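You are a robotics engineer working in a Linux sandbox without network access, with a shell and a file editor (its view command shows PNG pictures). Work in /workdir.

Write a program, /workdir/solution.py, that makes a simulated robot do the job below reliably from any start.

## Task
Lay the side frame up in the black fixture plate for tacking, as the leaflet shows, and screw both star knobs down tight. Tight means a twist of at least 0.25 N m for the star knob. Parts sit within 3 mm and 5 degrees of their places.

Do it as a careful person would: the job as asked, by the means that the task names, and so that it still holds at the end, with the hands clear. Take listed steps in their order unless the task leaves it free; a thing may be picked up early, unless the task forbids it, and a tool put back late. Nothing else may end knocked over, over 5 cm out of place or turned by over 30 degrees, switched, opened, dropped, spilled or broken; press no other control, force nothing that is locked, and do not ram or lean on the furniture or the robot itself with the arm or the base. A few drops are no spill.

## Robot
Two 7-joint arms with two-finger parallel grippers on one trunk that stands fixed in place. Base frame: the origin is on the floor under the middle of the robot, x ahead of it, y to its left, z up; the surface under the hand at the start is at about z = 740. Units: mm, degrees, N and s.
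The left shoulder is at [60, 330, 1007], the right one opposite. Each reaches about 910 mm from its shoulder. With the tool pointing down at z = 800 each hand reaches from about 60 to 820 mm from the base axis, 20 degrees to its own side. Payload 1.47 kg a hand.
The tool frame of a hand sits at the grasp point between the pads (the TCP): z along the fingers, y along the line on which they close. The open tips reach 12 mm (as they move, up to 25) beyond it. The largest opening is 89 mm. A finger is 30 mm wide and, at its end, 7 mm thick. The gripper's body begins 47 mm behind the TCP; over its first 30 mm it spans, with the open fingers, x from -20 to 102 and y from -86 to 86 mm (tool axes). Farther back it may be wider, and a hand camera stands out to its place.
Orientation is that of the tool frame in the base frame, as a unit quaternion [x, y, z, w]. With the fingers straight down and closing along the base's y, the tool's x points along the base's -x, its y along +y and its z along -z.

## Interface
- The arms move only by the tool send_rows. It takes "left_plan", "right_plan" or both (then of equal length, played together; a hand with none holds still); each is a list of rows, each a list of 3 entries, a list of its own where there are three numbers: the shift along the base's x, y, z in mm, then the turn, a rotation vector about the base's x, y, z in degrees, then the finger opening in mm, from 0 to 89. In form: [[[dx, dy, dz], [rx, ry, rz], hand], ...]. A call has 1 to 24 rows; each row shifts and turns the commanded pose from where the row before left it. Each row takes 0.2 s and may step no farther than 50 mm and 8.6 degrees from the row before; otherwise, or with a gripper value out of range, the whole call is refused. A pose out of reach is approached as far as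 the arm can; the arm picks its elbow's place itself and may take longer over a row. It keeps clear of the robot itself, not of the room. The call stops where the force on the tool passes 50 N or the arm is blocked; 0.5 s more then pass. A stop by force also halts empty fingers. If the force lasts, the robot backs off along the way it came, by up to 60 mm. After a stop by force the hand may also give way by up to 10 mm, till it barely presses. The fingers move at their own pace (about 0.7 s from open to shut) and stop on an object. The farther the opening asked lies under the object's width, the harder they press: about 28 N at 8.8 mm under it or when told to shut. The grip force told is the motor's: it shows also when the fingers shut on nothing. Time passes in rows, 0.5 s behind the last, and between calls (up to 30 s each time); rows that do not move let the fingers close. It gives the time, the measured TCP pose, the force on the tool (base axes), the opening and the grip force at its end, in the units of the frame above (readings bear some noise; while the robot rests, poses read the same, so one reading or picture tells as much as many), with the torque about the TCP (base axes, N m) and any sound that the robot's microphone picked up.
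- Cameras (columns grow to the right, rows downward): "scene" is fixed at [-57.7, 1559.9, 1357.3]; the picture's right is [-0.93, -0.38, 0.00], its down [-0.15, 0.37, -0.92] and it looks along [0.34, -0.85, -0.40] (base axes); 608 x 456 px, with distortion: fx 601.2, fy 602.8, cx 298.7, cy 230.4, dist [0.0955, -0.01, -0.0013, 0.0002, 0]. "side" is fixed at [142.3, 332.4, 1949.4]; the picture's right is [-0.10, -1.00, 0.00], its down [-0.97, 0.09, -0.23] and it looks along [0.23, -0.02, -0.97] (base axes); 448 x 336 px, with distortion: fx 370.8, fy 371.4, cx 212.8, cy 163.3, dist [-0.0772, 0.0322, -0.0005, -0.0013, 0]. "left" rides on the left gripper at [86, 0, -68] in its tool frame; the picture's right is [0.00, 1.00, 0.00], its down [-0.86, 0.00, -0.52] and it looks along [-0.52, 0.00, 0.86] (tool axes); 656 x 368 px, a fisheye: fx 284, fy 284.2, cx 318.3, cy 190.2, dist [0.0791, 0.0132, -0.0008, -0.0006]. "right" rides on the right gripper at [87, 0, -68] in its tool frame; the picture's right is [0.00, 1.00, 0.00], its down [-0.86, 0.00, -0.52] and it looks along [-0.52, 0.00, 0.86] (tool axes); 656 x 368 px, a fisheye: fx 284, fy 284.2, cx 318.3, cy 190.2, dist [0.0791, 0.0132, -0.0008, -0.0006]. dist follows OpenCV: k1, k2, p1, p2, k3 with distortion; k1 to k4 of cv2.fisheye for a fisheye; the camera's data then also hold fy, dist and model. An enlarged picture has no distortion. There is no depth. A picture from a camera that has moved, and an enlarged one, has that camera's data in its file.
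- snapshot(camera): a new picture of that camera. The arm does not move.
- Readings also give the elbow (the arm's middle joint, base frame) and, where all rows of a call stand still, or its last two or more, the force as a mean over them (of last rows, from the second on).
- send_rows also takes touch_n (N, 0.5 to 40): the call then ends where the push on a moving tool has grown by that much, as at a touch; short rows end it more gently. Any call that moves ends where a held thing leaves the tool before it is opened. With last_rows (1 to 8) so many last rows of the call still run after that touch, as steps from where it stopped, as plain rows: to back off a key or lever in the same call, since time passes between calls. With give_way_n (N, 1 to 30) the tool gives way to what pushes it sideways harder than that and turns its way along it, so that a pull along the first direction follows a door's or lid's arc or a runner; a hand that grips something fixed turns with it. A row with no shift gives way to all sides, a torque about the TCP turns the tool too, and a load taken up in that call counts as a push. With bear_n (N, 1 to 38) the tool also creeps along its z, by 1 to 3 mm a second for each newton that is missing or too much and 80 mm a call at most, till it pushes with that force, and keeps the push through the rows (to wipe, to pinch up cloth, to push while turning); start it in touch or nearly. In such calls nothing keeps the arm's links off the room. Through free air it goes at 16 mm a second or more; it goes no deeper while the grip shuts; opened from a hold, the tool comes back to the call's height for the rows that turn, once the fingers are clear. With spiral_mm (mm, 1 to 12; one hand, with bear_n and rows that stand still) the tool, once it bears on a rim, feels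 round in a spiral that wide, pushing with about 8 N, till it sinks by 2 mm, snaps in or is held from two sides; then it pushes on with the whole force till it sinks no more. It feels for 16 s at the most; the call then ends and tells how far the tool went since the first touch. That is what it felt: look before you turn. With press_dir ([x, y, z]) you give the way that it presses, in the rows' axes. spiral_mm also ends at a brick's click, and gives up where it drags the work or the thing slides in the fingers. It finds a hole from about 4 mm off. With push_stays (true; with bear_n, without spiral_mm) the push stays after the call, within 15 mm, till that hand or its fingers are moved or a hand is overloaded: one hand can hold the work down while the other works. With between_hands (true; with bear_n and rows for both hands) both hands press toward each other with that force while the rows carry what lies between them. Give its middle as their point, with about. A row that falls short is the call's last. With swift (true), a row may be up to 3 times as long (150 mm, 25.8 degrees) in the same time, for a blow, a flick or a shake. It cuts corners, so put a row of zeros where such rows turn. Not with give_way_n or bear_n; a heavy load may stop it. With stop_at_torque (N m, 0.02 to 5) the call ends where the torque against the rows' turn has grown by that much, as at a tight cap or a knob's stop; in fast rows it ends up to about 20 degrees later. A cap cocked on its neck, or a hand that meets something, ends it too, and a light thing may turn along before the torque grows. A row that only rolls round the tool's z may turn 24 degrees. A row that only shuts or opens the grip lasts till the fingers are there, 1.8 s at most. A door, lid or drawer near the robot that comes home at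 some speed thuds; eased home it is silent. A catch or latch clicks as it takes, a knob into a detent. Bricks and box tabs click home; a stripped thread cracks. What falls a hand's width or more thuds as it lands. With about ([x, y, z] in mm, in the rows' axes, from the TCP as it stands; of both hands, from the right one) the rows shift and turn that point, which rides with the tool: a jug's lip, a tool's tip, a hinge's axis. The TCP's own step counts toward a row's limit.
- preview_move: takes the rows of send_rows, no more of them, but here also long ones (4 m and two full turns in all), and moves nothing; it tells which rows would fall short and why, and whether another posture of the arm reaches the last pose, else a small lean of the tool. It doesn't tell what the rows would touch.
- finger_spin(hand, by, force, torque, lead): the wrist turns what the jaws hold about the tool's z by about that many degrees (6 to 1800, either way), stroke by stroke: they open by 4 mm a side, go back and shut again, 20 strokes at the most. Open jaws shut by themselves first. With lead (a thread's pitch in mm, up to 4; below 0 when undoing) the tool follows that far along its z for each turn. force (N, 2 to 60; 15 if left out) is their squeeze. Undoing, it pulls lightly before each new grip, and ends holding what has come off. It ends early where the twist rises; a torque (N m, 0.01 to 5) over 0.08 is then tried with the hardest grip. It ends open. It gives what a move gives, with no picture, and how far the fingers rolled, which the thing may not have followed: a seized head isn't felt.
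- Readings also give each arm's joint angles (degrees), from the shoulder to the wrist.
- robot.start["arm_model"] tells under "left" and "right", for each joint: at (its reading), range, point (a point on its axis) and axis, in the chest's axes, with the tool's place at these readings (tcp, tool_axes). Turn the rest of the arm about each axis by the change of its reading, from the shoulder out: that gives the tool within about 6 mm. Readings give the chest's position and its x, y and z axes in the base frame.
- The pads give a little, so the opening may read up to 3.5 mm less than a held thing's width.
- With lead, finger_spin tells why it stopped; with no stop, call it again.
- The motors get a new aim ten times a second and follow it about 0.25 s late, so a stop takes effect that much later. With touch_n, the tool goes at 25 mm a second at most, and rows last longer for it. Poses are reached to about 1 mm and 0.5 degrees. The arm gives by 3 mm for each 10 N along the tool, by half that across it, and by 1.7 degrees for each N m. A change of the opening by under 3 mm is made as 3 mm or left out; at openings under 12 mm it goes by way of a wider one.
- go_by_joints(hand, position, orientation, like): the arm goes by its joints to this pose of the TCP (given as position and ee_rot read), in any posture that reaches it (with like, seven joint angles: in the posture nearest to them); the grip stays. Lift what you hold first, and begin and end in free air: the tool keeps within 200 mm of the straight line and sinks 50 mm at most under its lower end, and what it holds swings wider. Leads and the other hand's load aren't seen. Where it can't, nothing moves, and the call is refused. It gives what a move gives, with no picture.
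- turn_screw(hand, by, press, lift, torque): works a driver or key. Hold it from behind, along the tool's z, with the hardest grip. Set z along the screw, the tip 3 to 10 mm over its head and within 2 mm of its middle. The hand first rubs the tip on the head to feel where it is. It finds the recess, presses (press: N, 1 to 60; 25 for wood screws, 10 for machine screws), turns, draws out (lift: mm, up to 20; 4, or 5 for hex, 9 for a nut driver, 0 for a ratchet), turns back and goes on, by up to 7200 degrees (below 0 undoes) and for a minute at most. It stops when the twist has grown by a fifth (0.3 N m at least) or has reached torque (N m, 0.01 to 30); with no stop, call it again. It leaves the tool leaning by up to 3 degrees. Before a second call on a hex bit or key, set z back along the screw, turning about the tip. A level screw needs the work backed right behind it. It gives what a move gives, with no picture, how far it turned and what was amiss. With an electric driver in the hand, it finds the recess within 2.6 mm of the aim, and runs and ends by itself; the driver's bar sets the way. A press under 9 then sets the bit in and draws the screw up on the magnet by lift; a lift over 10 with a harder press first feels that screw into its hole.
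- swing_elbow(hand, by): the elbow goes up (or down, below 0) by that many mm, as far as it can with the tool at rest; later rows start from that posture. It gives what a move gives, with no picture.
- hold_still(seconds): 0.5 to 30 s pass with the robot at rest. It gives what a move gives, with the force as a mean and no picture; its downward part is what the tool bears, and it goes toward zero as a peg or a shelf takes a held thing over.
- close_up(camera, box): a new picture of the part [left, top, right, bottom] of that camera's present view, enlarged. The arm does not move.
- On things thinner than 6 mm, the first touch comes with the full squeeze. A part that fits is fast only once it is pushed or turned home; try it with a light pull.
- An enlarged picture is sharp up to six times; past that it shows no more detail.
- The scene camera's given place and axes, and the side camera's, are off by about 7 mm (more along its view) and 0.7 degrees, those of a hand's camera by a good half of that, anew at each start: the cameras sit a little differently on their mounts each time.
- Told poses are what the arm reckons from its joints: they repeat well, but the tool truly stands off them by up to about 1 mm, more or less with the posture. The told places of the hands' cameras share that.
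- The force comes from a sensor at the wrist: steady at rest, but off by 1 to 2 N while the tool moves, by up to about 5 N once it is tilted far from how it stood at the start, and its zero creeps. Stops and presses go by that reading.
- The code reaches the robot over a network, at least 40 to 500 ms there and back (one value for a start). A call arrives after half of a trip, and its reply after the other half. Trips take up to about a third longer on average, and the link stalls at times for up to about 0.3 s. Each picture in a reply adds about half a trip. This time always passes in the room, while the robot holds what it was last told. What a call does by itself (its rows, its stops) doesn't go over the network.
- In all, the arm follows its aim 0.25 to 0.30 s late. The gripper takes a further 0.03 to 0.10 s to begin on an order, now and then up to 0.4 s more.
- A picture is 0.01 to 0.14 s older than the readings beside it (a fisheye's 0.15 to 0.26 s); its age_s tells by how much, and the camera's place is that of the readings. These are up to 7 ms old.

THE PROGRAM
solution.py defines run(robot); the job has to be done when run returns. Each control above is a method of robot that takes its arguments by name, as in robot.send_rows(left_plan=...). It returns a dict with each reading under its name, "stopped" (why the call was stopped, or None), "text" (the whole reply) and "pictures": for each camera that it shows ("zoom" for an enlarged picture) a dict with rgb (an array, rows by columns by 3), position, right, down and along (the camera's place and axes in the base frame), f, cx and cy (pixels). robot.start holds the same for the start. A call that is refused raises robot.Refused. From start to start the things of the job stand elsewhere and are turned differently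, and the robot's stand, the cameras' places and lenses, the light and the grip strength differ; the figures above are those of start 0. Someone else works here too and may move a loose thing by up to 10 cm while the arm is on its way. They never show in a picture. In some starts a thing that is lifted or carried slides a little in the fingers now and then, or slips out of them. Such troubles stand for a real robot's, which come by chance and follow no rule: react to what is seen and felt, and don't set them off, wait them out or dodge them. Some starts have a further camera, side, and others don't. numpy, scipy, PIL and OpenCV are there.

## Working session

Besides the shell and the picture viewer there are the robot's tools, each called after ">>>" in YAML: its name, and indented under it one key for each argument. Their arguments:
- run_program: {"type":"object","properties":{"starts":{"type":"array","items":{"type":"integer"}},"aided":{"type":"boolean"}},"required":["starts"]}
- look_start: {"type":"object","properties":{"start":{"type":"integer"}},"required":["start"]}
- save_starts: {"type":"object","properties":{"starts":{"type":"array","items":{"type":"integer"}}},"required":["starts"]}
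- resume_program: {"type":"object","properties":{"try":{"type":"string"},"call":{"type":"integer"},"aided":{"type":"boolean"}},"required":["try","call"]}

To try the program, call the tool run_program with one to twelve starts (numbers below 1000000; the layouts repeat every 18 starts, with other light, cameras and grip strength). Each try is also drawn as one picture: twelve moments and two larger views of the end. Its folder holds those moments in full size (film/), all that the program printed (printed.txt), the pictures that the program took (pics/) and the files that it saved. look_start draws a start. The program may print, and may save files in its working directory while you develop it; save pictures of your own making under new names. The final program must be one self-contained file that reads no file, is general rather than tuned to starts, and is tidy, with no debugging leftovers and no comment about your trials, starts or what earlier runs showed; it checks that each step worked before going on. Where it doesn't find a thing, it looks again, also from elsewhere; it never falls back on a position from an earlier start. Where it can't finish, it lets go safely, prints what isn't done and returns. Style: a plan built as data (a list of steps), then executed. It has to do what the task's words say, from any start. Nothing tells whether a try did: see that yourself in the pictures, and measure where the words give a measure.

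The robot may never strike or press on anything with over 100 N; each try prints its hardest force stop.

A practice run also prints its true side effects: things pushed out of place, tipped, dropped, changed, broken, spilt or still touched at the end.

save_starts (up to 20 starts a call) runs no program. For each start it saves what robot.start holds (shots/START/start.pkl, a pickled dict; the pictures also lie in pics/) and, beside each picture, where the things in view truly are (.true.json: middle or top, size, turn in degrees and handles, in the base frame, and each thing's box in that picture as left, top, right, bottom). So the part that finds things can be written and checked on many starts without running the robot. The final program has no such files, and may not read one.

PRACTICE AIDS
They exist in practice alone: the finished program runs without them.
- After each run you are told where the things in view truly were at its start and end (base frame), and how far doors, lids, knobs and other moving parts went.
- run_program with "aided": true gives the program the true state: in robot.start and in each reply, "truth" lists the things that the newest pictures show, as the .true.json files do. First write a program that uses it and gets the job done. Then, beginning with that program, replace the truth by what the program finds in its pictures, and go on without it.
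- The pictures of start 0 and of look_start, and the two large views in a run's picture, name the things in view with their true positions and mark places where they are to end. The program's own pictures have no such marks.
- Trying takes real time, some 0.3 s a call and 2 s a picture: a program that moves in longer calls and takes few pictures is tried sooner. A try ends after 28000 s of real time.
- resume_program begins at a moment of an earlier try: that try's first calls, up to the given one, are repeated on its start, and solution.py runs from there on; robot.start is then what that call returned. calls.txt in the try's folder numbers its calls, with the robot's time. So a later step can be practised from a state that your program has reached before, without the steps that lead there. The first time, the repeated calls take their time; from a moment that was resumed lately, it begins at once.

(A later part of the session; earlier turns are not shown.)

>>> run_program:
  starts: [2,3,8,9,10,11]
  aided: true

```text
start 2: the program ran to its end; ended at 1146 s after 487 calls; force stops 0; side effects: none; picture: runs/018_start2/film.png
truly, at the start (base frame, mm): locating pin middle [360.0, 42.0, 782.0], turned 161.0 degrees; corner gusset middle [262.0, 514.0, 751.0], turned -99.0 degrees; locating pin middle [567.0, 41.0, 782.0], turned -155.0 degrees; corner gusset middle [390.0, 492.0, 751.0], turned -71.0 degrees; locating pin middle [413.0, -221.0, 782.0], turned -1.0 degrees; corner gusset middle [576.0, 514.0, 751.0], turned -110.0 degrees; locating pin middle [635.0, -171.0, 782.0], turned -29.0 degrees; corner gusset middle [233.0, 237.0, 751.0], turned -35.0 degrees; short cross tube middle [214.0, 35.0, 760.0], turned 85.0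 degrees; short cross tube middle [289.0, -43.0, 760.0], turned 92.0 degrees; short cross tube middle [318.0, -295.0, 760.0], turned 7.0 degrees; drilled rail middle [475.0, 608.0, 760.0], turned 0.0 degrees; clamp bar middle [423.0, -92.0, 747.0], turned -83.0 degrees; thrust collar middle [320.0, 330.0, 746.0], turned -2.0 degrees; drilled rail middle [456.0, 693.0, 760.0], turned -5.0 degrees; clamp bar middle [482.0, -53.0, 747.0], turned -91.0 degrees
truly, at the end (base frame, mm): locating pin middle [535.0, 391.0, 789.0], turned -156.0 degrees; corner gusset middle [516.0, 131.0, 824.0], turned -90.0 degrees; locating pin middle [374.0, 390.0, 789.0], turned -105.0 degrees; corner gusset middle [394.0, 370.0, 824.0], turned 90.0 degrees; locating pin middle [535.0, 111.0, 789.0], turned 29.0 degrees; corner gusset middle [514.0, 371.0, 824.0], turned 0.0 degrees; locating pin middle [375.0, 110.0, 789.0], turned -30.0 degrees; corner gusset middle [396.0, 130.0, 824.0], turned 180.0 degrees; short cross tube middle [455.0, 250.0, 793.0], turned -180.0 degrees; short cross tube middle [454.0, 390.0, 793.0], turned -180.0 degrees; short cross tube middle [455.0, 110.0, 793.0], turned 0.0 degrees; drilled rail middle [535.0, 251.0, 793.0], turned -90.0 degrees; clamp bar middle [454.0, 312.0, 820.0], turned 0.0 degrees; thrust collar middle [455.0, 312.0, 833.0], turned 11.0 degrees; drilled rail middle [374.0, 250.0, 793.0], turned -90.0 degrees; clamp bar middle [454.0, 188.0, 820.0], turned 0.0 degrees
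clamp bar (0, 62): the clamp bar is no longer where it was
collar (0, 62): the collar slipped out of the fingers
collar (0, -62): no collar can be taken
collar (0, -62): no collar can be taken
collar (0, -62): no collar can be taken
collar (0, -62): no collar can be taken
collar (0, -62): no collar can be taken
collar (0, -62): no collar can be taken
collar (0, -62): no collar can be taken
collar (0, -62): no collar can be taken
collar (0, -62): no collar can be taken
collar (0, -62): no collar can be taken
collar (0, -62): no collar can be taken
collar (0, -62): no collar can be taken
collar (0, -62): no collar can be taken
collar (0, -62): no collar can be taken
Stopped: too many tries at the collar (0, -62). Not done: collar (0, -62), star knob (0, 62), star knob (0, -62), gusset (80, 140), gusset (80, -140), gusset (-80, 140), gusset (-80, -140)

start 3: the program ran to its end; ended at 1077 s after 477 calls; force stops 0; side effects: none; picture: runs/018_start3/film.png
truly, at the start (base frame, mm): locating pin middle [510.0, -71.0, 782.0], turned 91.0 degrees; corner gusset middle [387.0, 535.0, 751.0], turned -93.0 degrees; locating pin middle [767.0, -118.0, 782.0], turned -139.0 degrees; corner gusset middle [490.0, 491.0, 751.0], turned -86.0 degrees; locating pin middle [703.0, 38.0, 782.0], turned -73.0 degrees; corner gusset middle [619.0, 504.0, 751.0], turned 155.0 degrees; locating pin middle [625.0, -221.0, 782.0], turned 130.0 degrees; corner gusset middle [358.0, 243.0, 751.0], turned -135.0 degrees; short cross tube middle [368.0, -16.0, 760.0], turned 0.0 degrees; short cross tube middle [415.0, -80.0, 760.0], turned 0.0 degrees; short cross tube middle [467.0, -141.0, 760.0], turned 2.0 degrees; drilled rail middle [505.0, 610.0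, 760.0], turned 0.0 degrees; clamp bar middle [528.0, 33.0, 747.0], turned 178.0 degrees; thrust collar middle [342.0, 344.0, 746.0], turned -85.0 degrees; drilled rail middle [539.0, 732.0, 760.0], turned 10.0 degrees; clamp bar middle [572.0, -80.0, 747.0], turned -90.0 degrees
truly, at the end (base frame, mm): locating pin middle [635.0, 390.0, 789.0], turned 135.0 degrees; corner gusset middle [615.0, 371.0, 824.0], turned 0.0 degrees; locating pin middle [475.0, 111.0, 789.0], turned -105.0 degrees; corner gusset middle [495.0, 131.0, 824.0], turned -180.0 degrees; locating pin middle [635.0, 110.0, 789.0], turned -73.0 degrees; corner gusset middle [495.0, 371.0, 824.0], turned 90.0 degrees; locating pin middle [475.0, 391.0, 789.0], turned -135.0 degrees; corner gusset middle [615.0, 130.0, 824.0], turned -90.0 degrees; short cross tube middle [555.0, 390.0, 793.0], turned 0.0 degrees; short cross tube middle [555.0, 111.0, 793.0], turned 0.0 degrees; short cross tube middle [556.0, 251.0, 793.0], turned 0.0 degrees; drilled rail middle [475.0, 251.0, 793.0], turned -90.0 degrees; clamp bar middle [555.0, 187.0, 820.0], turned 0.0 degrees; thrust collar middle [555.0, 313.0, 833.0], turned -85.0 degrees; drilled rail middle [636.0, 250.0, 793.0], turned -90.0 degrees; clamp bar middle [556.0, 313.0, 820.0], turned 0.0 degrees
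cross tube (0, 140): something near the cross tube has been moved
collar (0, -62): the fingers did not shut on the collar
collar (0, -62): no collar can be taken
collar (0, -62): no collar can be taken
collar (0, -62): no collar can be taken
collar (0, -62): no collar can be taken
collar (0, -62): no collar can be taken
collar (0, -62): no collar can be taken
collar (0, -62): no collar can be taken
collar (0, -62): no collar can be taken
collar (0, -62): no collar can be taken
collar (0, -62): no collar can be taken
collar (0, -62): no collar can be taken
collar (0, -62): no collar can be taken
collar (0, -62): no collar can be taken
Stopped: too many tries at the collar (0, -62). Not done: collar (0, -62), star knob (0, 62), star knob (0, -62), gusset (80, 140), gusset (80, -140), gusset (-80, 140), gusset (-80, -140)

start 8: the program ran to its end; ended at 318 s after 137 calls; force stops 0; side effects: none; picture: runs/018_start8/film.png
truly, at the start (base frame, mm): locating pin middle [656.0, -193.0, 782.0], turned -115.0 degrees; corner gusset middle [381.0, 414.0, 751.0], turned -111.0 degrees; locating pin middle [569.0, -50.0, 782.0], turned -14.0 degrees; corner gusset middle [491.0, 460.0, 751.0], turned -93.0 degrees; locating pin middle [616.0, -18.0, 782.0], turned 52.0 degrees; corner gusset middle [602.0, 454.0, 751.0], turned -83.0 degrees; locating pin middle [691.0, 22.0, 782.0], turned -54.0 degrees; corner gusset middle [358.0, 194.0, 751.0], turned -48.0 degrees; short cross tube middle [391.0, -47.0, 760.0], turned 27.0 degrees; short cross tube middle [398.0, -163.0, 760.0], turned -15.0 degrees; short cross tube middle [424.0, -254.0, 760.0], turned 19.0 degrees; drilled rail middle [505.0, 560.0, 760.0], turned 0.0 degrees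; clamp bar middle [522.0, -111.0, 747.0], turned -89.0 degrees; thrust collar middle [386.0, 284.0, 746.0], turned 95.0 degrees; drilled rail middle [471.0, 738.0, 760.0], turned -43.0 degrees; clamp bar middle [675.0, -264.0, 747.0], turned 11.0 degrees
truly, at the end (base frame, mm): locating pin middle [475.0, 341.0, 789.0], turned -103.0 degrees; corner gusset middle [381.0, 414.0, 751.0], turned -111.0 degrees; locating pin middle [556.0, 121.0, 774.0], turned -87.0 degrees; corner gusset middle [491.0, 460.0, 751.0], turned -93.0 degrees; locating pin middle [635.0, 340.0, 789.0], turned 81.0 degrees; corner gusset middle [602.0, 454.0, 751.0], turned -83.0 degrees; locating pin middle [635.0, 60.0, 789.0], turned -54.0 degrees; corner gusset middle [358.0, 194.0, 751.0], turned -48.0 degrees; short cross tube middle [391.0, -47.0, 760.0], turned 27.0 degrees; short cross tube middle [398.0, -163.0, 760.0], turned -15.0 degrees; short cross tube middle [424.0, -254.0, 760.0], turned 19.0 degrees; drilled rail middle [505.0, 560.0, 760.0], turned 0.0 degrees; clamp bar middle [522.0, -111.0, 747.0], turned -89.0 degrees; thrust collar middle [386.0, 284.0, 746.0], turned 95.0 degrees; drilled rail middle [471.0, 738.0, 760.0], turned -43.0 degrees; clamp bar middle [675.0, -264.0, 747.0], turned 11.0 degrees
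pin (-80, 140): the pin slipped out of the fingers
pin (-80, -140): no pin can be taken
pin (-80, -140): no pin can be taken
pin (-80, -140): no pin can be taken
pin (-80, -140): no pin can be taken
pin (-80, -140): no pin can be taken
pin (-80, -140): no pin can be taken
pin (-80, -140): no pin can be taken
pin (-80, -140): no pin can be taken
pin (-80, -140): no pin can be taken
pin (-80, -140): no pin can be taken
pin (-80, -140): no pin can be taken
pin (-80, -140): no pin can be taken
pin (-80, -140): no pin can be taken
pin (-80, -140): no pin can be taken
Stopped: too many tries at the pin (-80, -140). Not done: pin (-80, -140), rail (80, 0), rail (-80, 0), cross tube (0, 140), cross tube (0, 0), cross tube (0, -140), gusset (80, 140), gusset (80, -140), gusset (-80, 140), gusset (-80, -140), clamp bar (0, 62), clamp bar (0, -62), collar (0, 62), collar (0, -62), star knob (0, 62), star knob (0, -62)

start 9: the program ran to its end; ended at 1346 s after 641 calls; force stops 0; side effects: none; picture: runs/018_start9/film.png
truly, at the start (base frame, mm): locating pin middle [685.0, -74.0, 782.0], turned -112.0 degrees; corner gusset middle [324.0, 416.0, 751.0], turned 110.0 degrees; locating pin middle [655.0, -262.0, 782.0], turned 173.0 degrees; corner gusset middle [452.0, 417.0, 751.0], turned 25.0 degrees; locating pin middle [665.0, 48.0, 782.0], turned -159.0 degrees; corner gusset middle [595.0, 411.0, 751.0], turned 105.0 degrees; locating pin middle [660.0, -153.0, 782.0], turned -48.0 degrees; corner gusset middle [321.0, 198.0, 751.0], turned -33.0 degrees; short cross tube middle [358.0, -52.0, 760.0], turned 103.0 degrees; short cross tube middle [339.0, -179.0, 760.0], turned -23.0 degrees; short cross tube middle [346.0, -320.0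, 760.0], turned -149.0 degrees; drilled rail middle [420.0, 534.0, 760.0], turned -5.0 degrees; clamp bar middle [444.0, -140.0, 747.0], turned -82.0 degrees; thrust collar middle [261.0, 312.0, 746.0], turned -172.0 degrees; drilled rail middle [607.0, 665.0, 760.0], turned 178.0 degrees; clamp bar middle [520.0, -208.0, 747.0], turned -84.0 degrees
truly, at the end (base frame, mm): locating pin middle [585.0, 10.0, 789.0], turned -111.0 degrees; corner gusset middle [446.0, 271.0, 824.0], turned 90.0 degrees; locating pin middle [425.0, 10.0, 789.0], turned -165.0 degrees; corner gusset middle [565.0, 270.0, 824.0], turned 0.0 degrees; locating pin middle [585.0, 290.0, 789.0], turned -142.0 degrees; corner gusset middle [445.0, 29.0, 824.0], turned 180.0 degrees; locating pin middle [425.0, 290.0, 789.0], turned 15.0 degrees; corner gusset middle [565.0, 30.0, 824.0], turned -90.0 degrees; short cross tube middle [506.0, 150.0, 793.0], turned 1.0 degrees; short cross tube middle [506.0, 290.0, 793.0], turned 0.0 degrees; short cross tube middle [505.0, 10.0, 793.0], turned 180.0 degrees; drilled rail middle [424.0, 149.0, 793.0], turned -90.0 degrees; clamp bar middle [505.0, 212.0, 820.0], turned 0.0 degrees; thrust collar middle [505.0, 88.0, 833.0], turned 173.0 degrees; drilled rail middle [586.0, 150.0, 793.0], turned 90.0 degrees; clamp bar middle [504.0, 88.0, 820.0], turned 0.0 degrees
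rail (-80, 0): the rail is no longer where it was

start 10: the program ran to its end; ended at 1194 s after 610 calls; force stops 0; side effects: none; picture: runs/018_start10/film.png
truly, at the start (base frame, mm): locating pin middle [421.0, -11.0, 782.0], turned 36.0 degrees; corner gusset middle [264.0, 480.0, 751.0], turned -91.0 degrees; locating pin middle [212.0, -148.0, 782.0], turned 69.0 degrees; corner gusset middle [419.0, 434.0, 751.0], turned 7.0 degrees; locating pin middle [589.0, -4.0, 782.0], turned 25.0 degrees; corner gusset middle [550.0, 460.0, 751.0], turned 126.0 degrees; locating pin middle [654.0, -102.0, 782.0], turned 53.0 degrees; corner gusset middle [289.0, 234.0, 751.0], turned 10.0 degrees; short cross tube middle [269.0, -35.0, 760.0], turned -176.0 degrees; short cross tube middle [312.0, -113.0, 760.0], turned -6.0 degrees; short cross tube middle [366.0, -213.0, 760.0], turned -8.0 degrees; drilled rail middle [430.0, 592.0, 760.0], turned -10.0 degrees; clamp bar middle [377.0, -292.0, 747.0], turned -168.0 degrees; thrust collar middle [281.0, 148.0, 746.0], turned -109.0 degrees; drilled rail middle [377.0, 726.0, 760.0], turned -14.0 degrees; clamp bar middle [479.0, -140.0, 747.0], turned -90.0 degrees
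truly, at the end (base frame, mm): locating pin middle [535.0, 340.0, 789.0], turned 80.0 degrees; corner gusset middle [396.0, 79.0, 824.0], turned 180.0 degrees; locating pin middle [375.0, 339.0, 789.0], turned 135.0 degrees; corner gusset middle [515.0, 319.0, 824.0], turned 0.0 degrees; locating pin middle [535.0, 60.0, 789.0], turned 24.0 degrees; corner gusset middle [515.0, 79.0, 824.0], turned -90.0 degrees; locating pin middle [375.0, 59.0, 789.0], turned 45.0 degrees; corner gusset middle [395.0, 319.0, 824.0], turned 90.0 degrees; short cross tube middle [454.0, 59.0, 793.0], turned -180.0 degrees; short cross tube middle [455.0, 199.0, 793.0], turned 0.0 degrees; short cross tube middle [456.0, 340.0, 793.0], turned 0.0 degrees; drilled rail middle [535.0, 199.0, 793.0], turned -90.0 degrees; clamp bar middle [455.0, 261.0, 820.0], turned 180.0 degrees; thrust collar middle [455.0, 138.0, 833.0], turned -108.0 degrees; drilled rail middle [375.0, 199.0, 793.0], turned -90.0 degrees; clamp bar middle [455.0, 137.0, 820.0], turned 0.0 degrees

start 11: the program ran to its end; ended at 1433 s after 627 calls; force stops 0; side effects: none; picture: runs/018_start11/film.png
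truly, at the start (base frame, mm): locating pin middle [350.0, -265.0, 782.0], turned 64.0 degrees; corner gusset middle [294.0, 447.0, 751.0], turned 178.0 degrees; locating pin middle [603.0, -29.0, 782.0], turned 31.0 degrees; corner gusset middle [428.0, 438.0, 751.0], turned -117.0 degrees; locating pin middle [623.0, -102.0, 782.0], turned -84.0 degrees; corner gusset middle [676.0, 329.0, 751.0], turned -94.0 degrees; locating pin middle [584.0, 40.0, 782.0], turned 17.0 degrees; corner gusset middle [258.0, 114.0, 751.0], turned -5.0 degrees; short cross tube middle [304.0, -111.0, 760.0], turned 4.0 degrees; short cross tube middle [315.0, -177.0, 760.0], turned -6.0 degrees; short cross tube middle [349.0, -378.0, 760.0], turned 115.0 degrees; drilled rail middle [395.0, 536.0, 760.0], turned 3.0 degrees; clamp bar middle [636.0, -333.0, 747.0], turned 169.0 degrees; thrust collar middle [256.0, 272.0, 746.0], turned -1.0 degrees; drilled rail middle [383.0, 655.0, 760.0], turned -169.0 degrees; clamp bar middle [440.0, -240.0, 747.0], turned -86.0 degrees
truly, at the end (base frame, mm): locating pin middle [535.0, 10.0, 789.0], turned 98.0 degrees; corner gusset middle [395.0, 270.0, 824.0], turned 90.0 degrees; locating pin middle [535.0, 290.0, 789.0], turned 63.0 degrees; corner gusset middle [515.0, 31.0, 824.0], turned -90.0 degrees; locating pin middle [375.0, 10.0, 789.0], turned -99.0 degrees; corner gusset middle [395.0, 30.0, 824.0], turned 180.0 degrees; locating pin middle [375.0, 290.0, 789.0], turned 33.0 degrees; corner gusset middle [516.0, 270.0, 824.0], turned 0.0 degrees; short cross tube middle [456.0, 10.0, 793.0], turned 0.0 degrees; short cross tube middle [454.0, 291.0, 793.0], turned 0.0 degrees; short cross tube middle [455.0,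 150.0, 793.0], turned 180.0 degrees; drilled rail middle [536.0, 150.0, 793.0], turned -90.0 degrees; clamp bar middle [456.0, 89.0, 820.0], turned 180.0 degrees; thrust collar middle [454.0, 88.0, 833.0], turned -31.0 degrees; drilled rail middle [374.0, 150.0, 793.0], turned 90.0 degrees; clamp bar middle [456.0, 212.0, 820.0], turned 0.0 degrees
collar (0, 62): the collar slipped out of the fingers
```

```bash
cd /workdir && for r in 018_start2 018_start3 018_start8 018_start11; do echo "== $r"; grep -v '    \. \|VIEW' runs/$r/trace.txt | awk '/slipped|did not shut/{f=1} f' | cut -c1-220 | head -40; done
```

```text
== 018_start2
[985|428] TROUBLE the collar slipped out of the fingers
[985|428] DRIVE the collar slipped out of the fingers goal [453.2 312.4 898.1 165.    0. ] n 21 [  2.56  -9.25   0.   139.08   0.    50.17 -12.45]
[989|431] FIND collar 740.0 [] []
[989|431] FIND collar 765.0 [] []
[1018|447] ANY collar [68, 69, 70, 71] spot [282.8 119.2 768.5] sure 0.28 mid [280.75 114.27 775.48] z [-0.94  0.35  0.04] truth locating pin [375.0, 110.0, 789.0] 0
[1046|460] ANY collar [72, 73, 74, 75] spot [282.8 -16.8 745. ] sure 0.71 mid [280.31 -23.85 751.18] z [-0.57 -0.12  0.81] truth locating pin [375.0, 110.0, 789.0] 0
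[1067|465] FIT refit COLLAR view 76 d [-2.66  0.12  0.    0.    0.    0.  ] sup [0.94 1.  ]
[1067|465] MOVE collar left direct 21.2 pick [311.7 325.3 770.9 180.   10. ] 36 put [ 447.1  310.4  854.4 -165.     0. ] 36
[1075|467] FIT refit COLLAR view 77 d [-0.04  0.45  0.    0.    0.    0.  ] sup [0.46 1.  ]
[1101|481] LOWER collar True off [-1.14  0.35  1.82 -0.2   0.26  0.19]
[1111|488] FIT sight COLLAR view 78 d [ 0.78  0.19  0.    0.    0.   -0.  ] sup [0.85 1.  ]
[1111|488] STEP collar (0, -62)
[1111|488] TROUBLE no collar can be taken
[1111|488] TROUBLE no collar can be taken
[1111|488] TROUBLE no collar can be taken
[1111|488] TROUBLE no collar can be taken
[1111|488] TROUBLE no collar can be taken
[1111|488] TROUBLE no collar can be taken
[1111|488] TROUBLE no collar can be taken
[1111|488] TROUBLE no collar can be taken
[1111|488] TROUBLE no collar can be taken
[1111|488] TROUBLE no collar can be taken
[1111|488] TROUBLE no collar can be taken
[1111|488] TROUBLE no collar can be taken
[1111|488] TROUBLE no collar can be taken
[1111|488] TROUBLE no collar can be taken
[1111|488] TROUBLE too many tries at the collar (0, -62)
== 018_start3
[1055|476] TROUBLE the fingers did not shut on the collar
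[1057|477] TROUBLE no collar can be taken
[1057|477] TROUBLE no collar can be taken
[1057|477] TROUBLE no collar can be taken
[1057|477] TROUBLE no collar can be taken
[1057|477] TROUBLE no collar can be taken
[1057|477] TROUBLE no collar can be taken
[1057|477] TROUBLE no collar can be taken
[1057|477] TROUBLE no collar can be taken
[1057|477] TROUBLE no collar can be taken
[1057|477] TROUBLE no collar can be taken
[1057|477] TROUBLE no collar can be taken
[1057|477] TROUBLE no collar can be taken
[1057|477] TROUBLE no collar can be taken
[1057|477] TROUBLE too many tries at the collar (0, -62)
== 018_start8
[211|101] TROUBLE the pin slipped out of the fingers
[211|101] DRIVE the pin slipped out of the fingers goal [ 475.3  339.9  849.8 -165.1    0. ] n 29 [ -1.39   0.1    0.   138.04  -0.    41.86  13.54]
[216|106] FIND pin 740.0 [] [0.16, 0.12, 0.12, 0.11, 0.11, 0.1]
[216|106] FIND pin 765.0 [] [0.71, 0.6, 0.19, 0.16, 0.13, 0.09]
[236|118] ANY pin [25, 26, 27, 28] spot [525. 116. 770.] sure 0.47 mid [556.27 120.35 773.91] z [ 0.99  0.1  -0.12] truth locating pin [556.0, 121.0, 774.0] 97
[254|120] FIT refit PIN view 29 d [-0.48 -1.31  0.    0.    0.    0.  ] sup [0.78 1.  ]
[254|120] MOVE pin left direct 9.3 pick [ 651.  -191.4  807.   135.    27. ] 21 put [471.4 342.1 814.  149.9  27. ] 21
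[256|122] FIT refit PIN view 30 d [1.18 0.57 0.   0.   0.   0.  ] sup [0.53 1.  ]
[279|133] LOWER pin True off [-0.64 -0.2   1.3  -0.23  0.   -0.15]
[285|138] FIT sight PIN view 31 d [ 0.4  0.2  0.   0.   0.  -0. ] sup [0.61 1.  ]
[285|138] STEP pin (-80, -140)
[285|138] TROUBLE no pin can be taken
[285|138] TROUBLE no pin can be taken
[285|138] TROUBLE no pin can be taken
[285|138] TROUBLE no pin can be taken
[285|138] TROUBLE no pin can be taken
[285|138] TROUBLE no pin can be taken
[285|138] TROUBLE no pin can be taken
[285|138] TROUBLE no pin can be taken
[285|138] TROUBLE no pin can be taken
[285|138] TROUBLE no pin can be taken
[285|138] TROUBLE no pin can be taken
[285|138] TROUBLE no pin can be taken
[285|138] TROUBLE no pin can be taken
[285|138] TROUBLE no pin can be taken
[285|138] TROUBLE too many tries at the pin (-80, -140)
== 018_start11
[989|417] TROUBLE the collar slipped out of the fingers
[989|417] DRIVE the collar slipped out of the fingers goal [463.5 -86.8 795.8 135.    0.3] n 2 [ 46.03  32.91   0.   101.1   -0.42  45.87   1.29]
[996|422] FIND collar 740.0 [(462.0, -88.0, -0.0)] [0.81]
[1013|424] FIT refit COLLAR view 66 d [0.02 0.2  0.   0.   0.   0.  ] sup [0.88 1.  ]
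[1013|424] MOVE collar left direct 1.8 pick [461.8 -87.3 767.4 105.    0. ] 36 put [454.5 212.5 854.4 135.    0. ] 36
[1022|426] FIT refit COLLAR view 67 d [ 0.29 -0.12  0.    0.    0.    0.  ] sup [0.67 1.  ]
[1047|438] LOWER collar True off [-0.31 -0.35 -0.09 -0.03  0.36 -0.13]
[1056|445] FIT sight COLLAR view 68 d [ 0.42  0.13  0.    0.    0.   -0.  ] sup [0.79 1.  ]
[1056|445] STEP collar (0, -62)
[1070|449] FIT refit COLLAR view 69 d [ 0.32 -0.35  0.    0.    0.    0.  ] sup [0.9 1. ]
[1070|449] MOVE collar left direct 9.2 pick [258.4 275.4 770.9  45.   19. ] 36 put [457.5  89.3 857.9  15.   19. ] 36
[1076|451] FIT refit COLLAR view 70 d [0.14 0.01 0.   0.   0.   0.  ] sup [0.75 1.  ]
[1103|465] LOWER collar True off [ 0.49 -0.47 -0.1  -0.02 -0.07 -0.38]
[1112|472] FIT sight COLLAR view 71 d [-0.25  0.17  0.    0.    0.   -0.  ] sup [0.67 1.  ]
[1112|472] STEP star knob (0, 62)
[1121|476] FIT refit KNOB view 72 d [-1.34 -1.13  0.    0.    0.    0.92] sup [0.76 0.6 ]
[1121|476] MOVE star knob left direct 1.1 pick [277.9 -13.  768.1 163.7   0. ] 49.3 put [454.5 212.5 877.1 -60.    0. ] 49.3
[1124|478] FIT refit KNOB view 73 d [-0.9   0.43  0.    0.    0.   -4.85] sup [0.57 0.6 ]
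[1150|490] LOWER star knob True off [-0.21  0.91 -0.3   0.06 -0.1  -0.21]
[1253|539] SCREW 49 1.697999999999979
[1262|546] FIT sight KNOB view 74 d [-0.04 -0.36 -0.    0.    0.   13.08] sup [0.56 0.6 ]
[1262|546] STEP star knob (0, -62)
[1272|550] FIT refit KNOB view 75 d [-0.33  0.26  0.    0.    0.   -0.84] sup [0.78 0.6 ]
[1272|550] MOVE star knob left direct 2.5 pick [327.7 358.4 768.1 145.8   0. ] 49.3 put [454.4  88.5 877.1 -60.    0. ] 49.3
[1275|552] FIT refit KNOB view 76 d [-0.65  0.68  0.    0.    0.    4.72] sup [0.64 0.6 ]
[1302|564] LOWER star knob True off [ 1.64  0.48 -1.4   0.07 -0.36  0.14]
[1401|611] SCREW 47 -0.90199999999993
[1407|616] FIT sight KNOB view 77 d [ -0.04   0.8    0.     0.     0.   -28.63] sup [0.6 0.6]
[1407|616] STEP gusset (80, 140)
[1414|620] FIT sight GUSSET view 78 d [-0.39  0.    0.    0.    0.   -0.33] sup [0.67 1.  ]
[1414|620] STEP gusset (80, -140)
[1421|624] FIT sight GUSSET view 79 d [ 0.27 -1.21  0.    0.    0.    0.26] sup [0.58 1.  ]
[1421|624] STEP gusset (-80, 140)
[1424|626] FIT sight GUSSET view 80 d [-0.69 -0.01  0.    0.    0.   -0.08] sup [0.68 1.  ]
[1424|626] STEP gusset (-80, -140)
[1427|628] FIT sight GUSSET view 81 d [ 0.39  0.72  0.    0.    0.   -0.5 ] sup [0.71 1.  ]
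```

```bash
cd /workdir && cat src/f_tipped.py src/g_bench.py
```

```text
# ---------------------------------------------------------------- parts that have fallen

def strangeness(view, things, outline, colour):
    """How much each pixel looks like an unknown thing of this colour; NaN where that cannot be told."""
    unsure, other, bench = range(3)
    expected = np.full(view.clear.shape, unsure, np.uint8)
    view.paint(expected, np.c_[outline, np.full(len(outline), BENCH)], bench)
    solids = [pair for thing in things for pair in zip(thing.solids, thing.shape.tints)]
    for solid, tint in sorted(solids, key=lambda pair: pair[0][:, 2].max()):
        view.paint(expected, solid, unsure)
        if tint != colour:
            view.paint(expected, solid[solid[:, 2] > solid[:, 2].max() - 3], other)
    expected = cv2.erode(expected, np.ones((7, 7), np.uint8))
    off_green = (1 - view.colours["green"]) * (1 if colour == "dark" else 0.7 * view.colours["lit"])
    mask = np.maximum(view.colours[colour], off_green * (expected == bench))
    return np.where((expected != unsure) & (view.clear > 0), mask, np.nan).astype(np.float32)


def blurred(mask, size):
    known = ~np.isnan(mask)
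    total, weight = (cv2.GaussianBlur(image, (0, 0), size) for image in (np.nan_to_num(mask), np.float32(known)))
    return np.where(known, total / np.maximum(weight, 0.5), np.nan)


def look_up(view, image, points):
    column, row = np.moveaxis(np.clip(view.project(points) + 0.5, 0, len(image) - 1).astype(int), -1, 0)
    return image[row, column]


def strange_points(views, masks, relief, centre, reach):
    """Points just above the known things round the centre, and how strange all the views find them."""
    steps = np.arange(-reach, reach, 4.0)
    points = np.array(np.meshgrid(centre[0] + steps, centre[1] + steps, np.arange(5, 50, 10.0))).reshape(3, -1).T
    points[:, 2] += relief.height(points)
    values = np.array([look_up(view, blurred(mask, 3), points) for view, mask in zip(views, masks)])
    return points, np.nansum(values, axis=0) / np.maximum(np.sum(values >= 0, axis=0), 0.7 * len(views))


def outline_match(views, masks, shape, poses, depth):
    """For each pose, how much of its silhouette the pictures bear out at this depth, and how long it is."""
    points, stretches, fronts, backs = np.moveaxis(shape.contours, 1, 0)
    borne, length = np.zeros((2, len(poses)))
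    for view, mask in zip(views, masks):
        p, e, rays = shape.silhouette(apply_each(inverse(poses), view.pose[None, :3, 3])[:, 0])
        across = np.cross(stretches[e], rays)
        outward = depth * unit(across) * np.sign(np.sum(across * (fronts + backs)[e], axis=1, keepdims=True))
        sides = apply_each(poses[p], np.stack([points[e] - outward, points[e] + outward], axis=1))
        image = np.dstack([blurred(mask, 0.6 * depth * view.scale(poses[0])), view.tone, view.clear])
        values = look_up(view, image, sides)
        step, weight = values[:, 0] - values[:, 1], np.linalg.norm(across, axis=1) * values[:, :, 4].min(axis=1)
        contrast = np.linalg.norm(step[:, 1:4], axis=1)
        borne += np.bincount(p, (np.nan_to_num(step[:, 0]) + contrast / (contrast + 30)) / 2 * weight, len(poses))
        length += np.bincount(p, weight, len(poses))
    return borne, length


def fit_any_pose(views, masks, shape, relief, centre):
    """The pose in which a thing of this shape best explains the masks, and how sure that is (0 to 1).

    Random poses through the strange points are bred on, with ever smaller changes.
    """
    random, middle = np.random.default_rng(0), frame(*shape.middle)
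    body = random.choice(shape.contours[:, 0], 120)
    arms = np.linalg.norm(np.cross(np.eye(3)[:, None], body - shape.middle), axis=2).max(axis=1)

    def judged(poses, depth):
        points = apply_each(poses, body)
        gaps = (points[..., 2] - relief.height(points)).min(axis=1) + 1
        poses[:, 2, 3] -= np.minimum(gaps, 0)
        borne, length = outline_match(views, masks, shape, poses, depth)
        return borne * (1 - np.clip(gaps - 3, 0, 100) / 150) - length * 0.3 / max(depth / 2, 1)

    seeds, strange = strange_points(views, masks, relief, centre, arms.max() + 40)
    weights = strange.astype(float) ** 6 + 1e-12
    poses = np.tile(np.eye(4), (20000, 1, 1))
    poses[:, :3, :3] = Rotation.from_quat(random.normal(size=(len(poses), 4))).as_matrix()
    heights = np.ptp(apply_each(poses, shape.corners)[..., 2], axis=1)
    poses = poses[np.argsort(heights - random.exponential(25, len(poses)))[:4000]]
    poses[:, :3, 3] = (random.choice(seeds, len(poses), p=weights / weights.sum())
                       - apply_each(poses, random.choice(body, (len(poses), 1)))[:, 0])
    poses = poses[np.argsort(-judged(poses, 5))[:24]]
    for depth in np.geomspace(6, 0.9, 30):
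        changes = random.normal(size=(len(poses) * 40, 6)) * depth * np.r_[1.5, 1.5, 1.5, np.degrees(2 / arms)]
        changes *= random.random(changes.shape) < 0.5
        changes[::40] = 0
        brood = np.repeat(poses, 40, axis=0) @ middle @ nudge(changes) @ inverse(middle)
        scores = judged(brood, depth).reshape(-1, 40)
        best = np.argsort(-scores.max(axis=1))[:max(6, len(poses) - 1)]
        poses = brood[40 * best + scores.argmax(axis=1)[best]]
    borne, length = outline_match(views, masks, shape, poses[:1], 1.5)
    poses = [poses[0] @ middle @ frame(roll=roll) @ inverse(middle) for roll in shape.rolls]
    return max(poses, key=lambda pose: pose[2, 2]), borne[0] / max(length[0], 1)


# ---------------------------------------------------------------- the bench

class Bench:
    """What is known to stand where."""

    def __init__(self, hands):
        self.fixed = [Thing(COLUMN, frame(*hand.chain.shoulder[:2], BENCH)) for hand in hands]
        self.loose = []
        self.leads = []  # points near which a missing part was last known to be
        self.outline = None

    def relief(self, without=(), adding=()):
        return Relief([thing for thing in (*self.fixed, *self.loose, *adding) if thing not in without], self.outline)

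    def map_outline(self, views):
        chart = Chart([100, -800], [1100, 1100], 4)
        green = ndimage.binary_opening(chart.picture(views, "green", BENCH)[0] > 0.6, iterations=3)
        labels, _ = ndimage.label(green)
        top = np.argwhere(labels == np.argmax(np.bincount(labels[green])))
        self.outline = cv2.convexHull((chart.low + chart.step * top).astype(np.float32))[:, 0]

    def forget(self, thing):
        self.fixed, self.loose = ([other for other in things if other is not thing]
                                  for things in (self.fixed, self.loose))

    def strike_off(self, view):
        """Forgets the loose things that ought to be in plain view, but are not there; tells whether it did."""
        count = len(self.loose)
        for thing in self.loose:
            edges, ray = thing.shape.edges, unit(view.pose[:3, 3] - thing.pose[:3, 3])
            if not thing.tipped and ray[2] > 0.8 and support([view], edges, thing.pose)[1] > 0.55:
                if support([view], edges, fit([view], edges, thing.pose, leeway(thing.shape, 5)))[0] < 0.4:
                    self.forget(thing)
                    self.leads.append(thing.pose[:3, 3])
        return len(self.loose) < count

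    def find(self, views, shape, count, outline, base):
        """Up to count things of this shape, not yet known, that stand freely within the outline at this height."""
        chart = Chart(outline.min(axis=0) - 60, outline.max(axis=0) + 60, 2)
        taken = [solid for thing in self.fixed + self.loose for solid in thing.solids if solid[:, 2].max() > base + 2]
        peaks = [pose for _, pose in candidates(views, shape, chart, base, taken) if within(outline, pose[:3, 3]) > -15]
        results = [examine(views, shape, pose) for pose in peaks[:count + 6]]
        found = []
        for sureness, pose in sorted(results, key=lambda result: -result[0]):
            if sureness > 0.55 and len(found) < count:
                if self.relief(adding=found).height(apply(pose, shape.edges[:, 0])).max() < base + 2:
                    found.append(Thing(shape, pose))
        return found

    def masks(self, views, shape):
        return [strangeness(view, self.fixed + self.loose, self.outline, shape.tints[0]) for view in views]

    def strange_spot(self, view, shape, centre, but):
        """Where the view most plainly shows something unknown of the shape's colour, or None."""
        points, strange = strange_points([view], self.masks([view], shape), self.relief(), centre, 300)
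        points, strange = points[::5], strange[::5] - np.linalg.norm(points[::5, :2] - centre[:2], axis=1) / 1500
        for spot in but:
            strange[np.linalg.norm(points[:, :2] - spot[:2], axis=1) < 45] = 0
        return points[np.argmax(strange)] if strange.max() > 0.45 else None

    def find_fallen(self, views, shape, spot):
        """The thing of this shape that lies about the spot in any pose, or None."""
        pose, sureness = fit_any_pose(views, self.masks(views, shape), shape, self.relief(), spot)
        if sureness < 0.33:
            return None
        flat = frame(*pose[:2, 3], BENCH, heading(pose))
        is_flat = np.linalg.norm(apply(pose, shape.corners) - apply(flat, shape.corners), axis=1).max() < 4
        return Thing(shape, flat) if is_flat else Thing(shape, pose, tipped=True)
```

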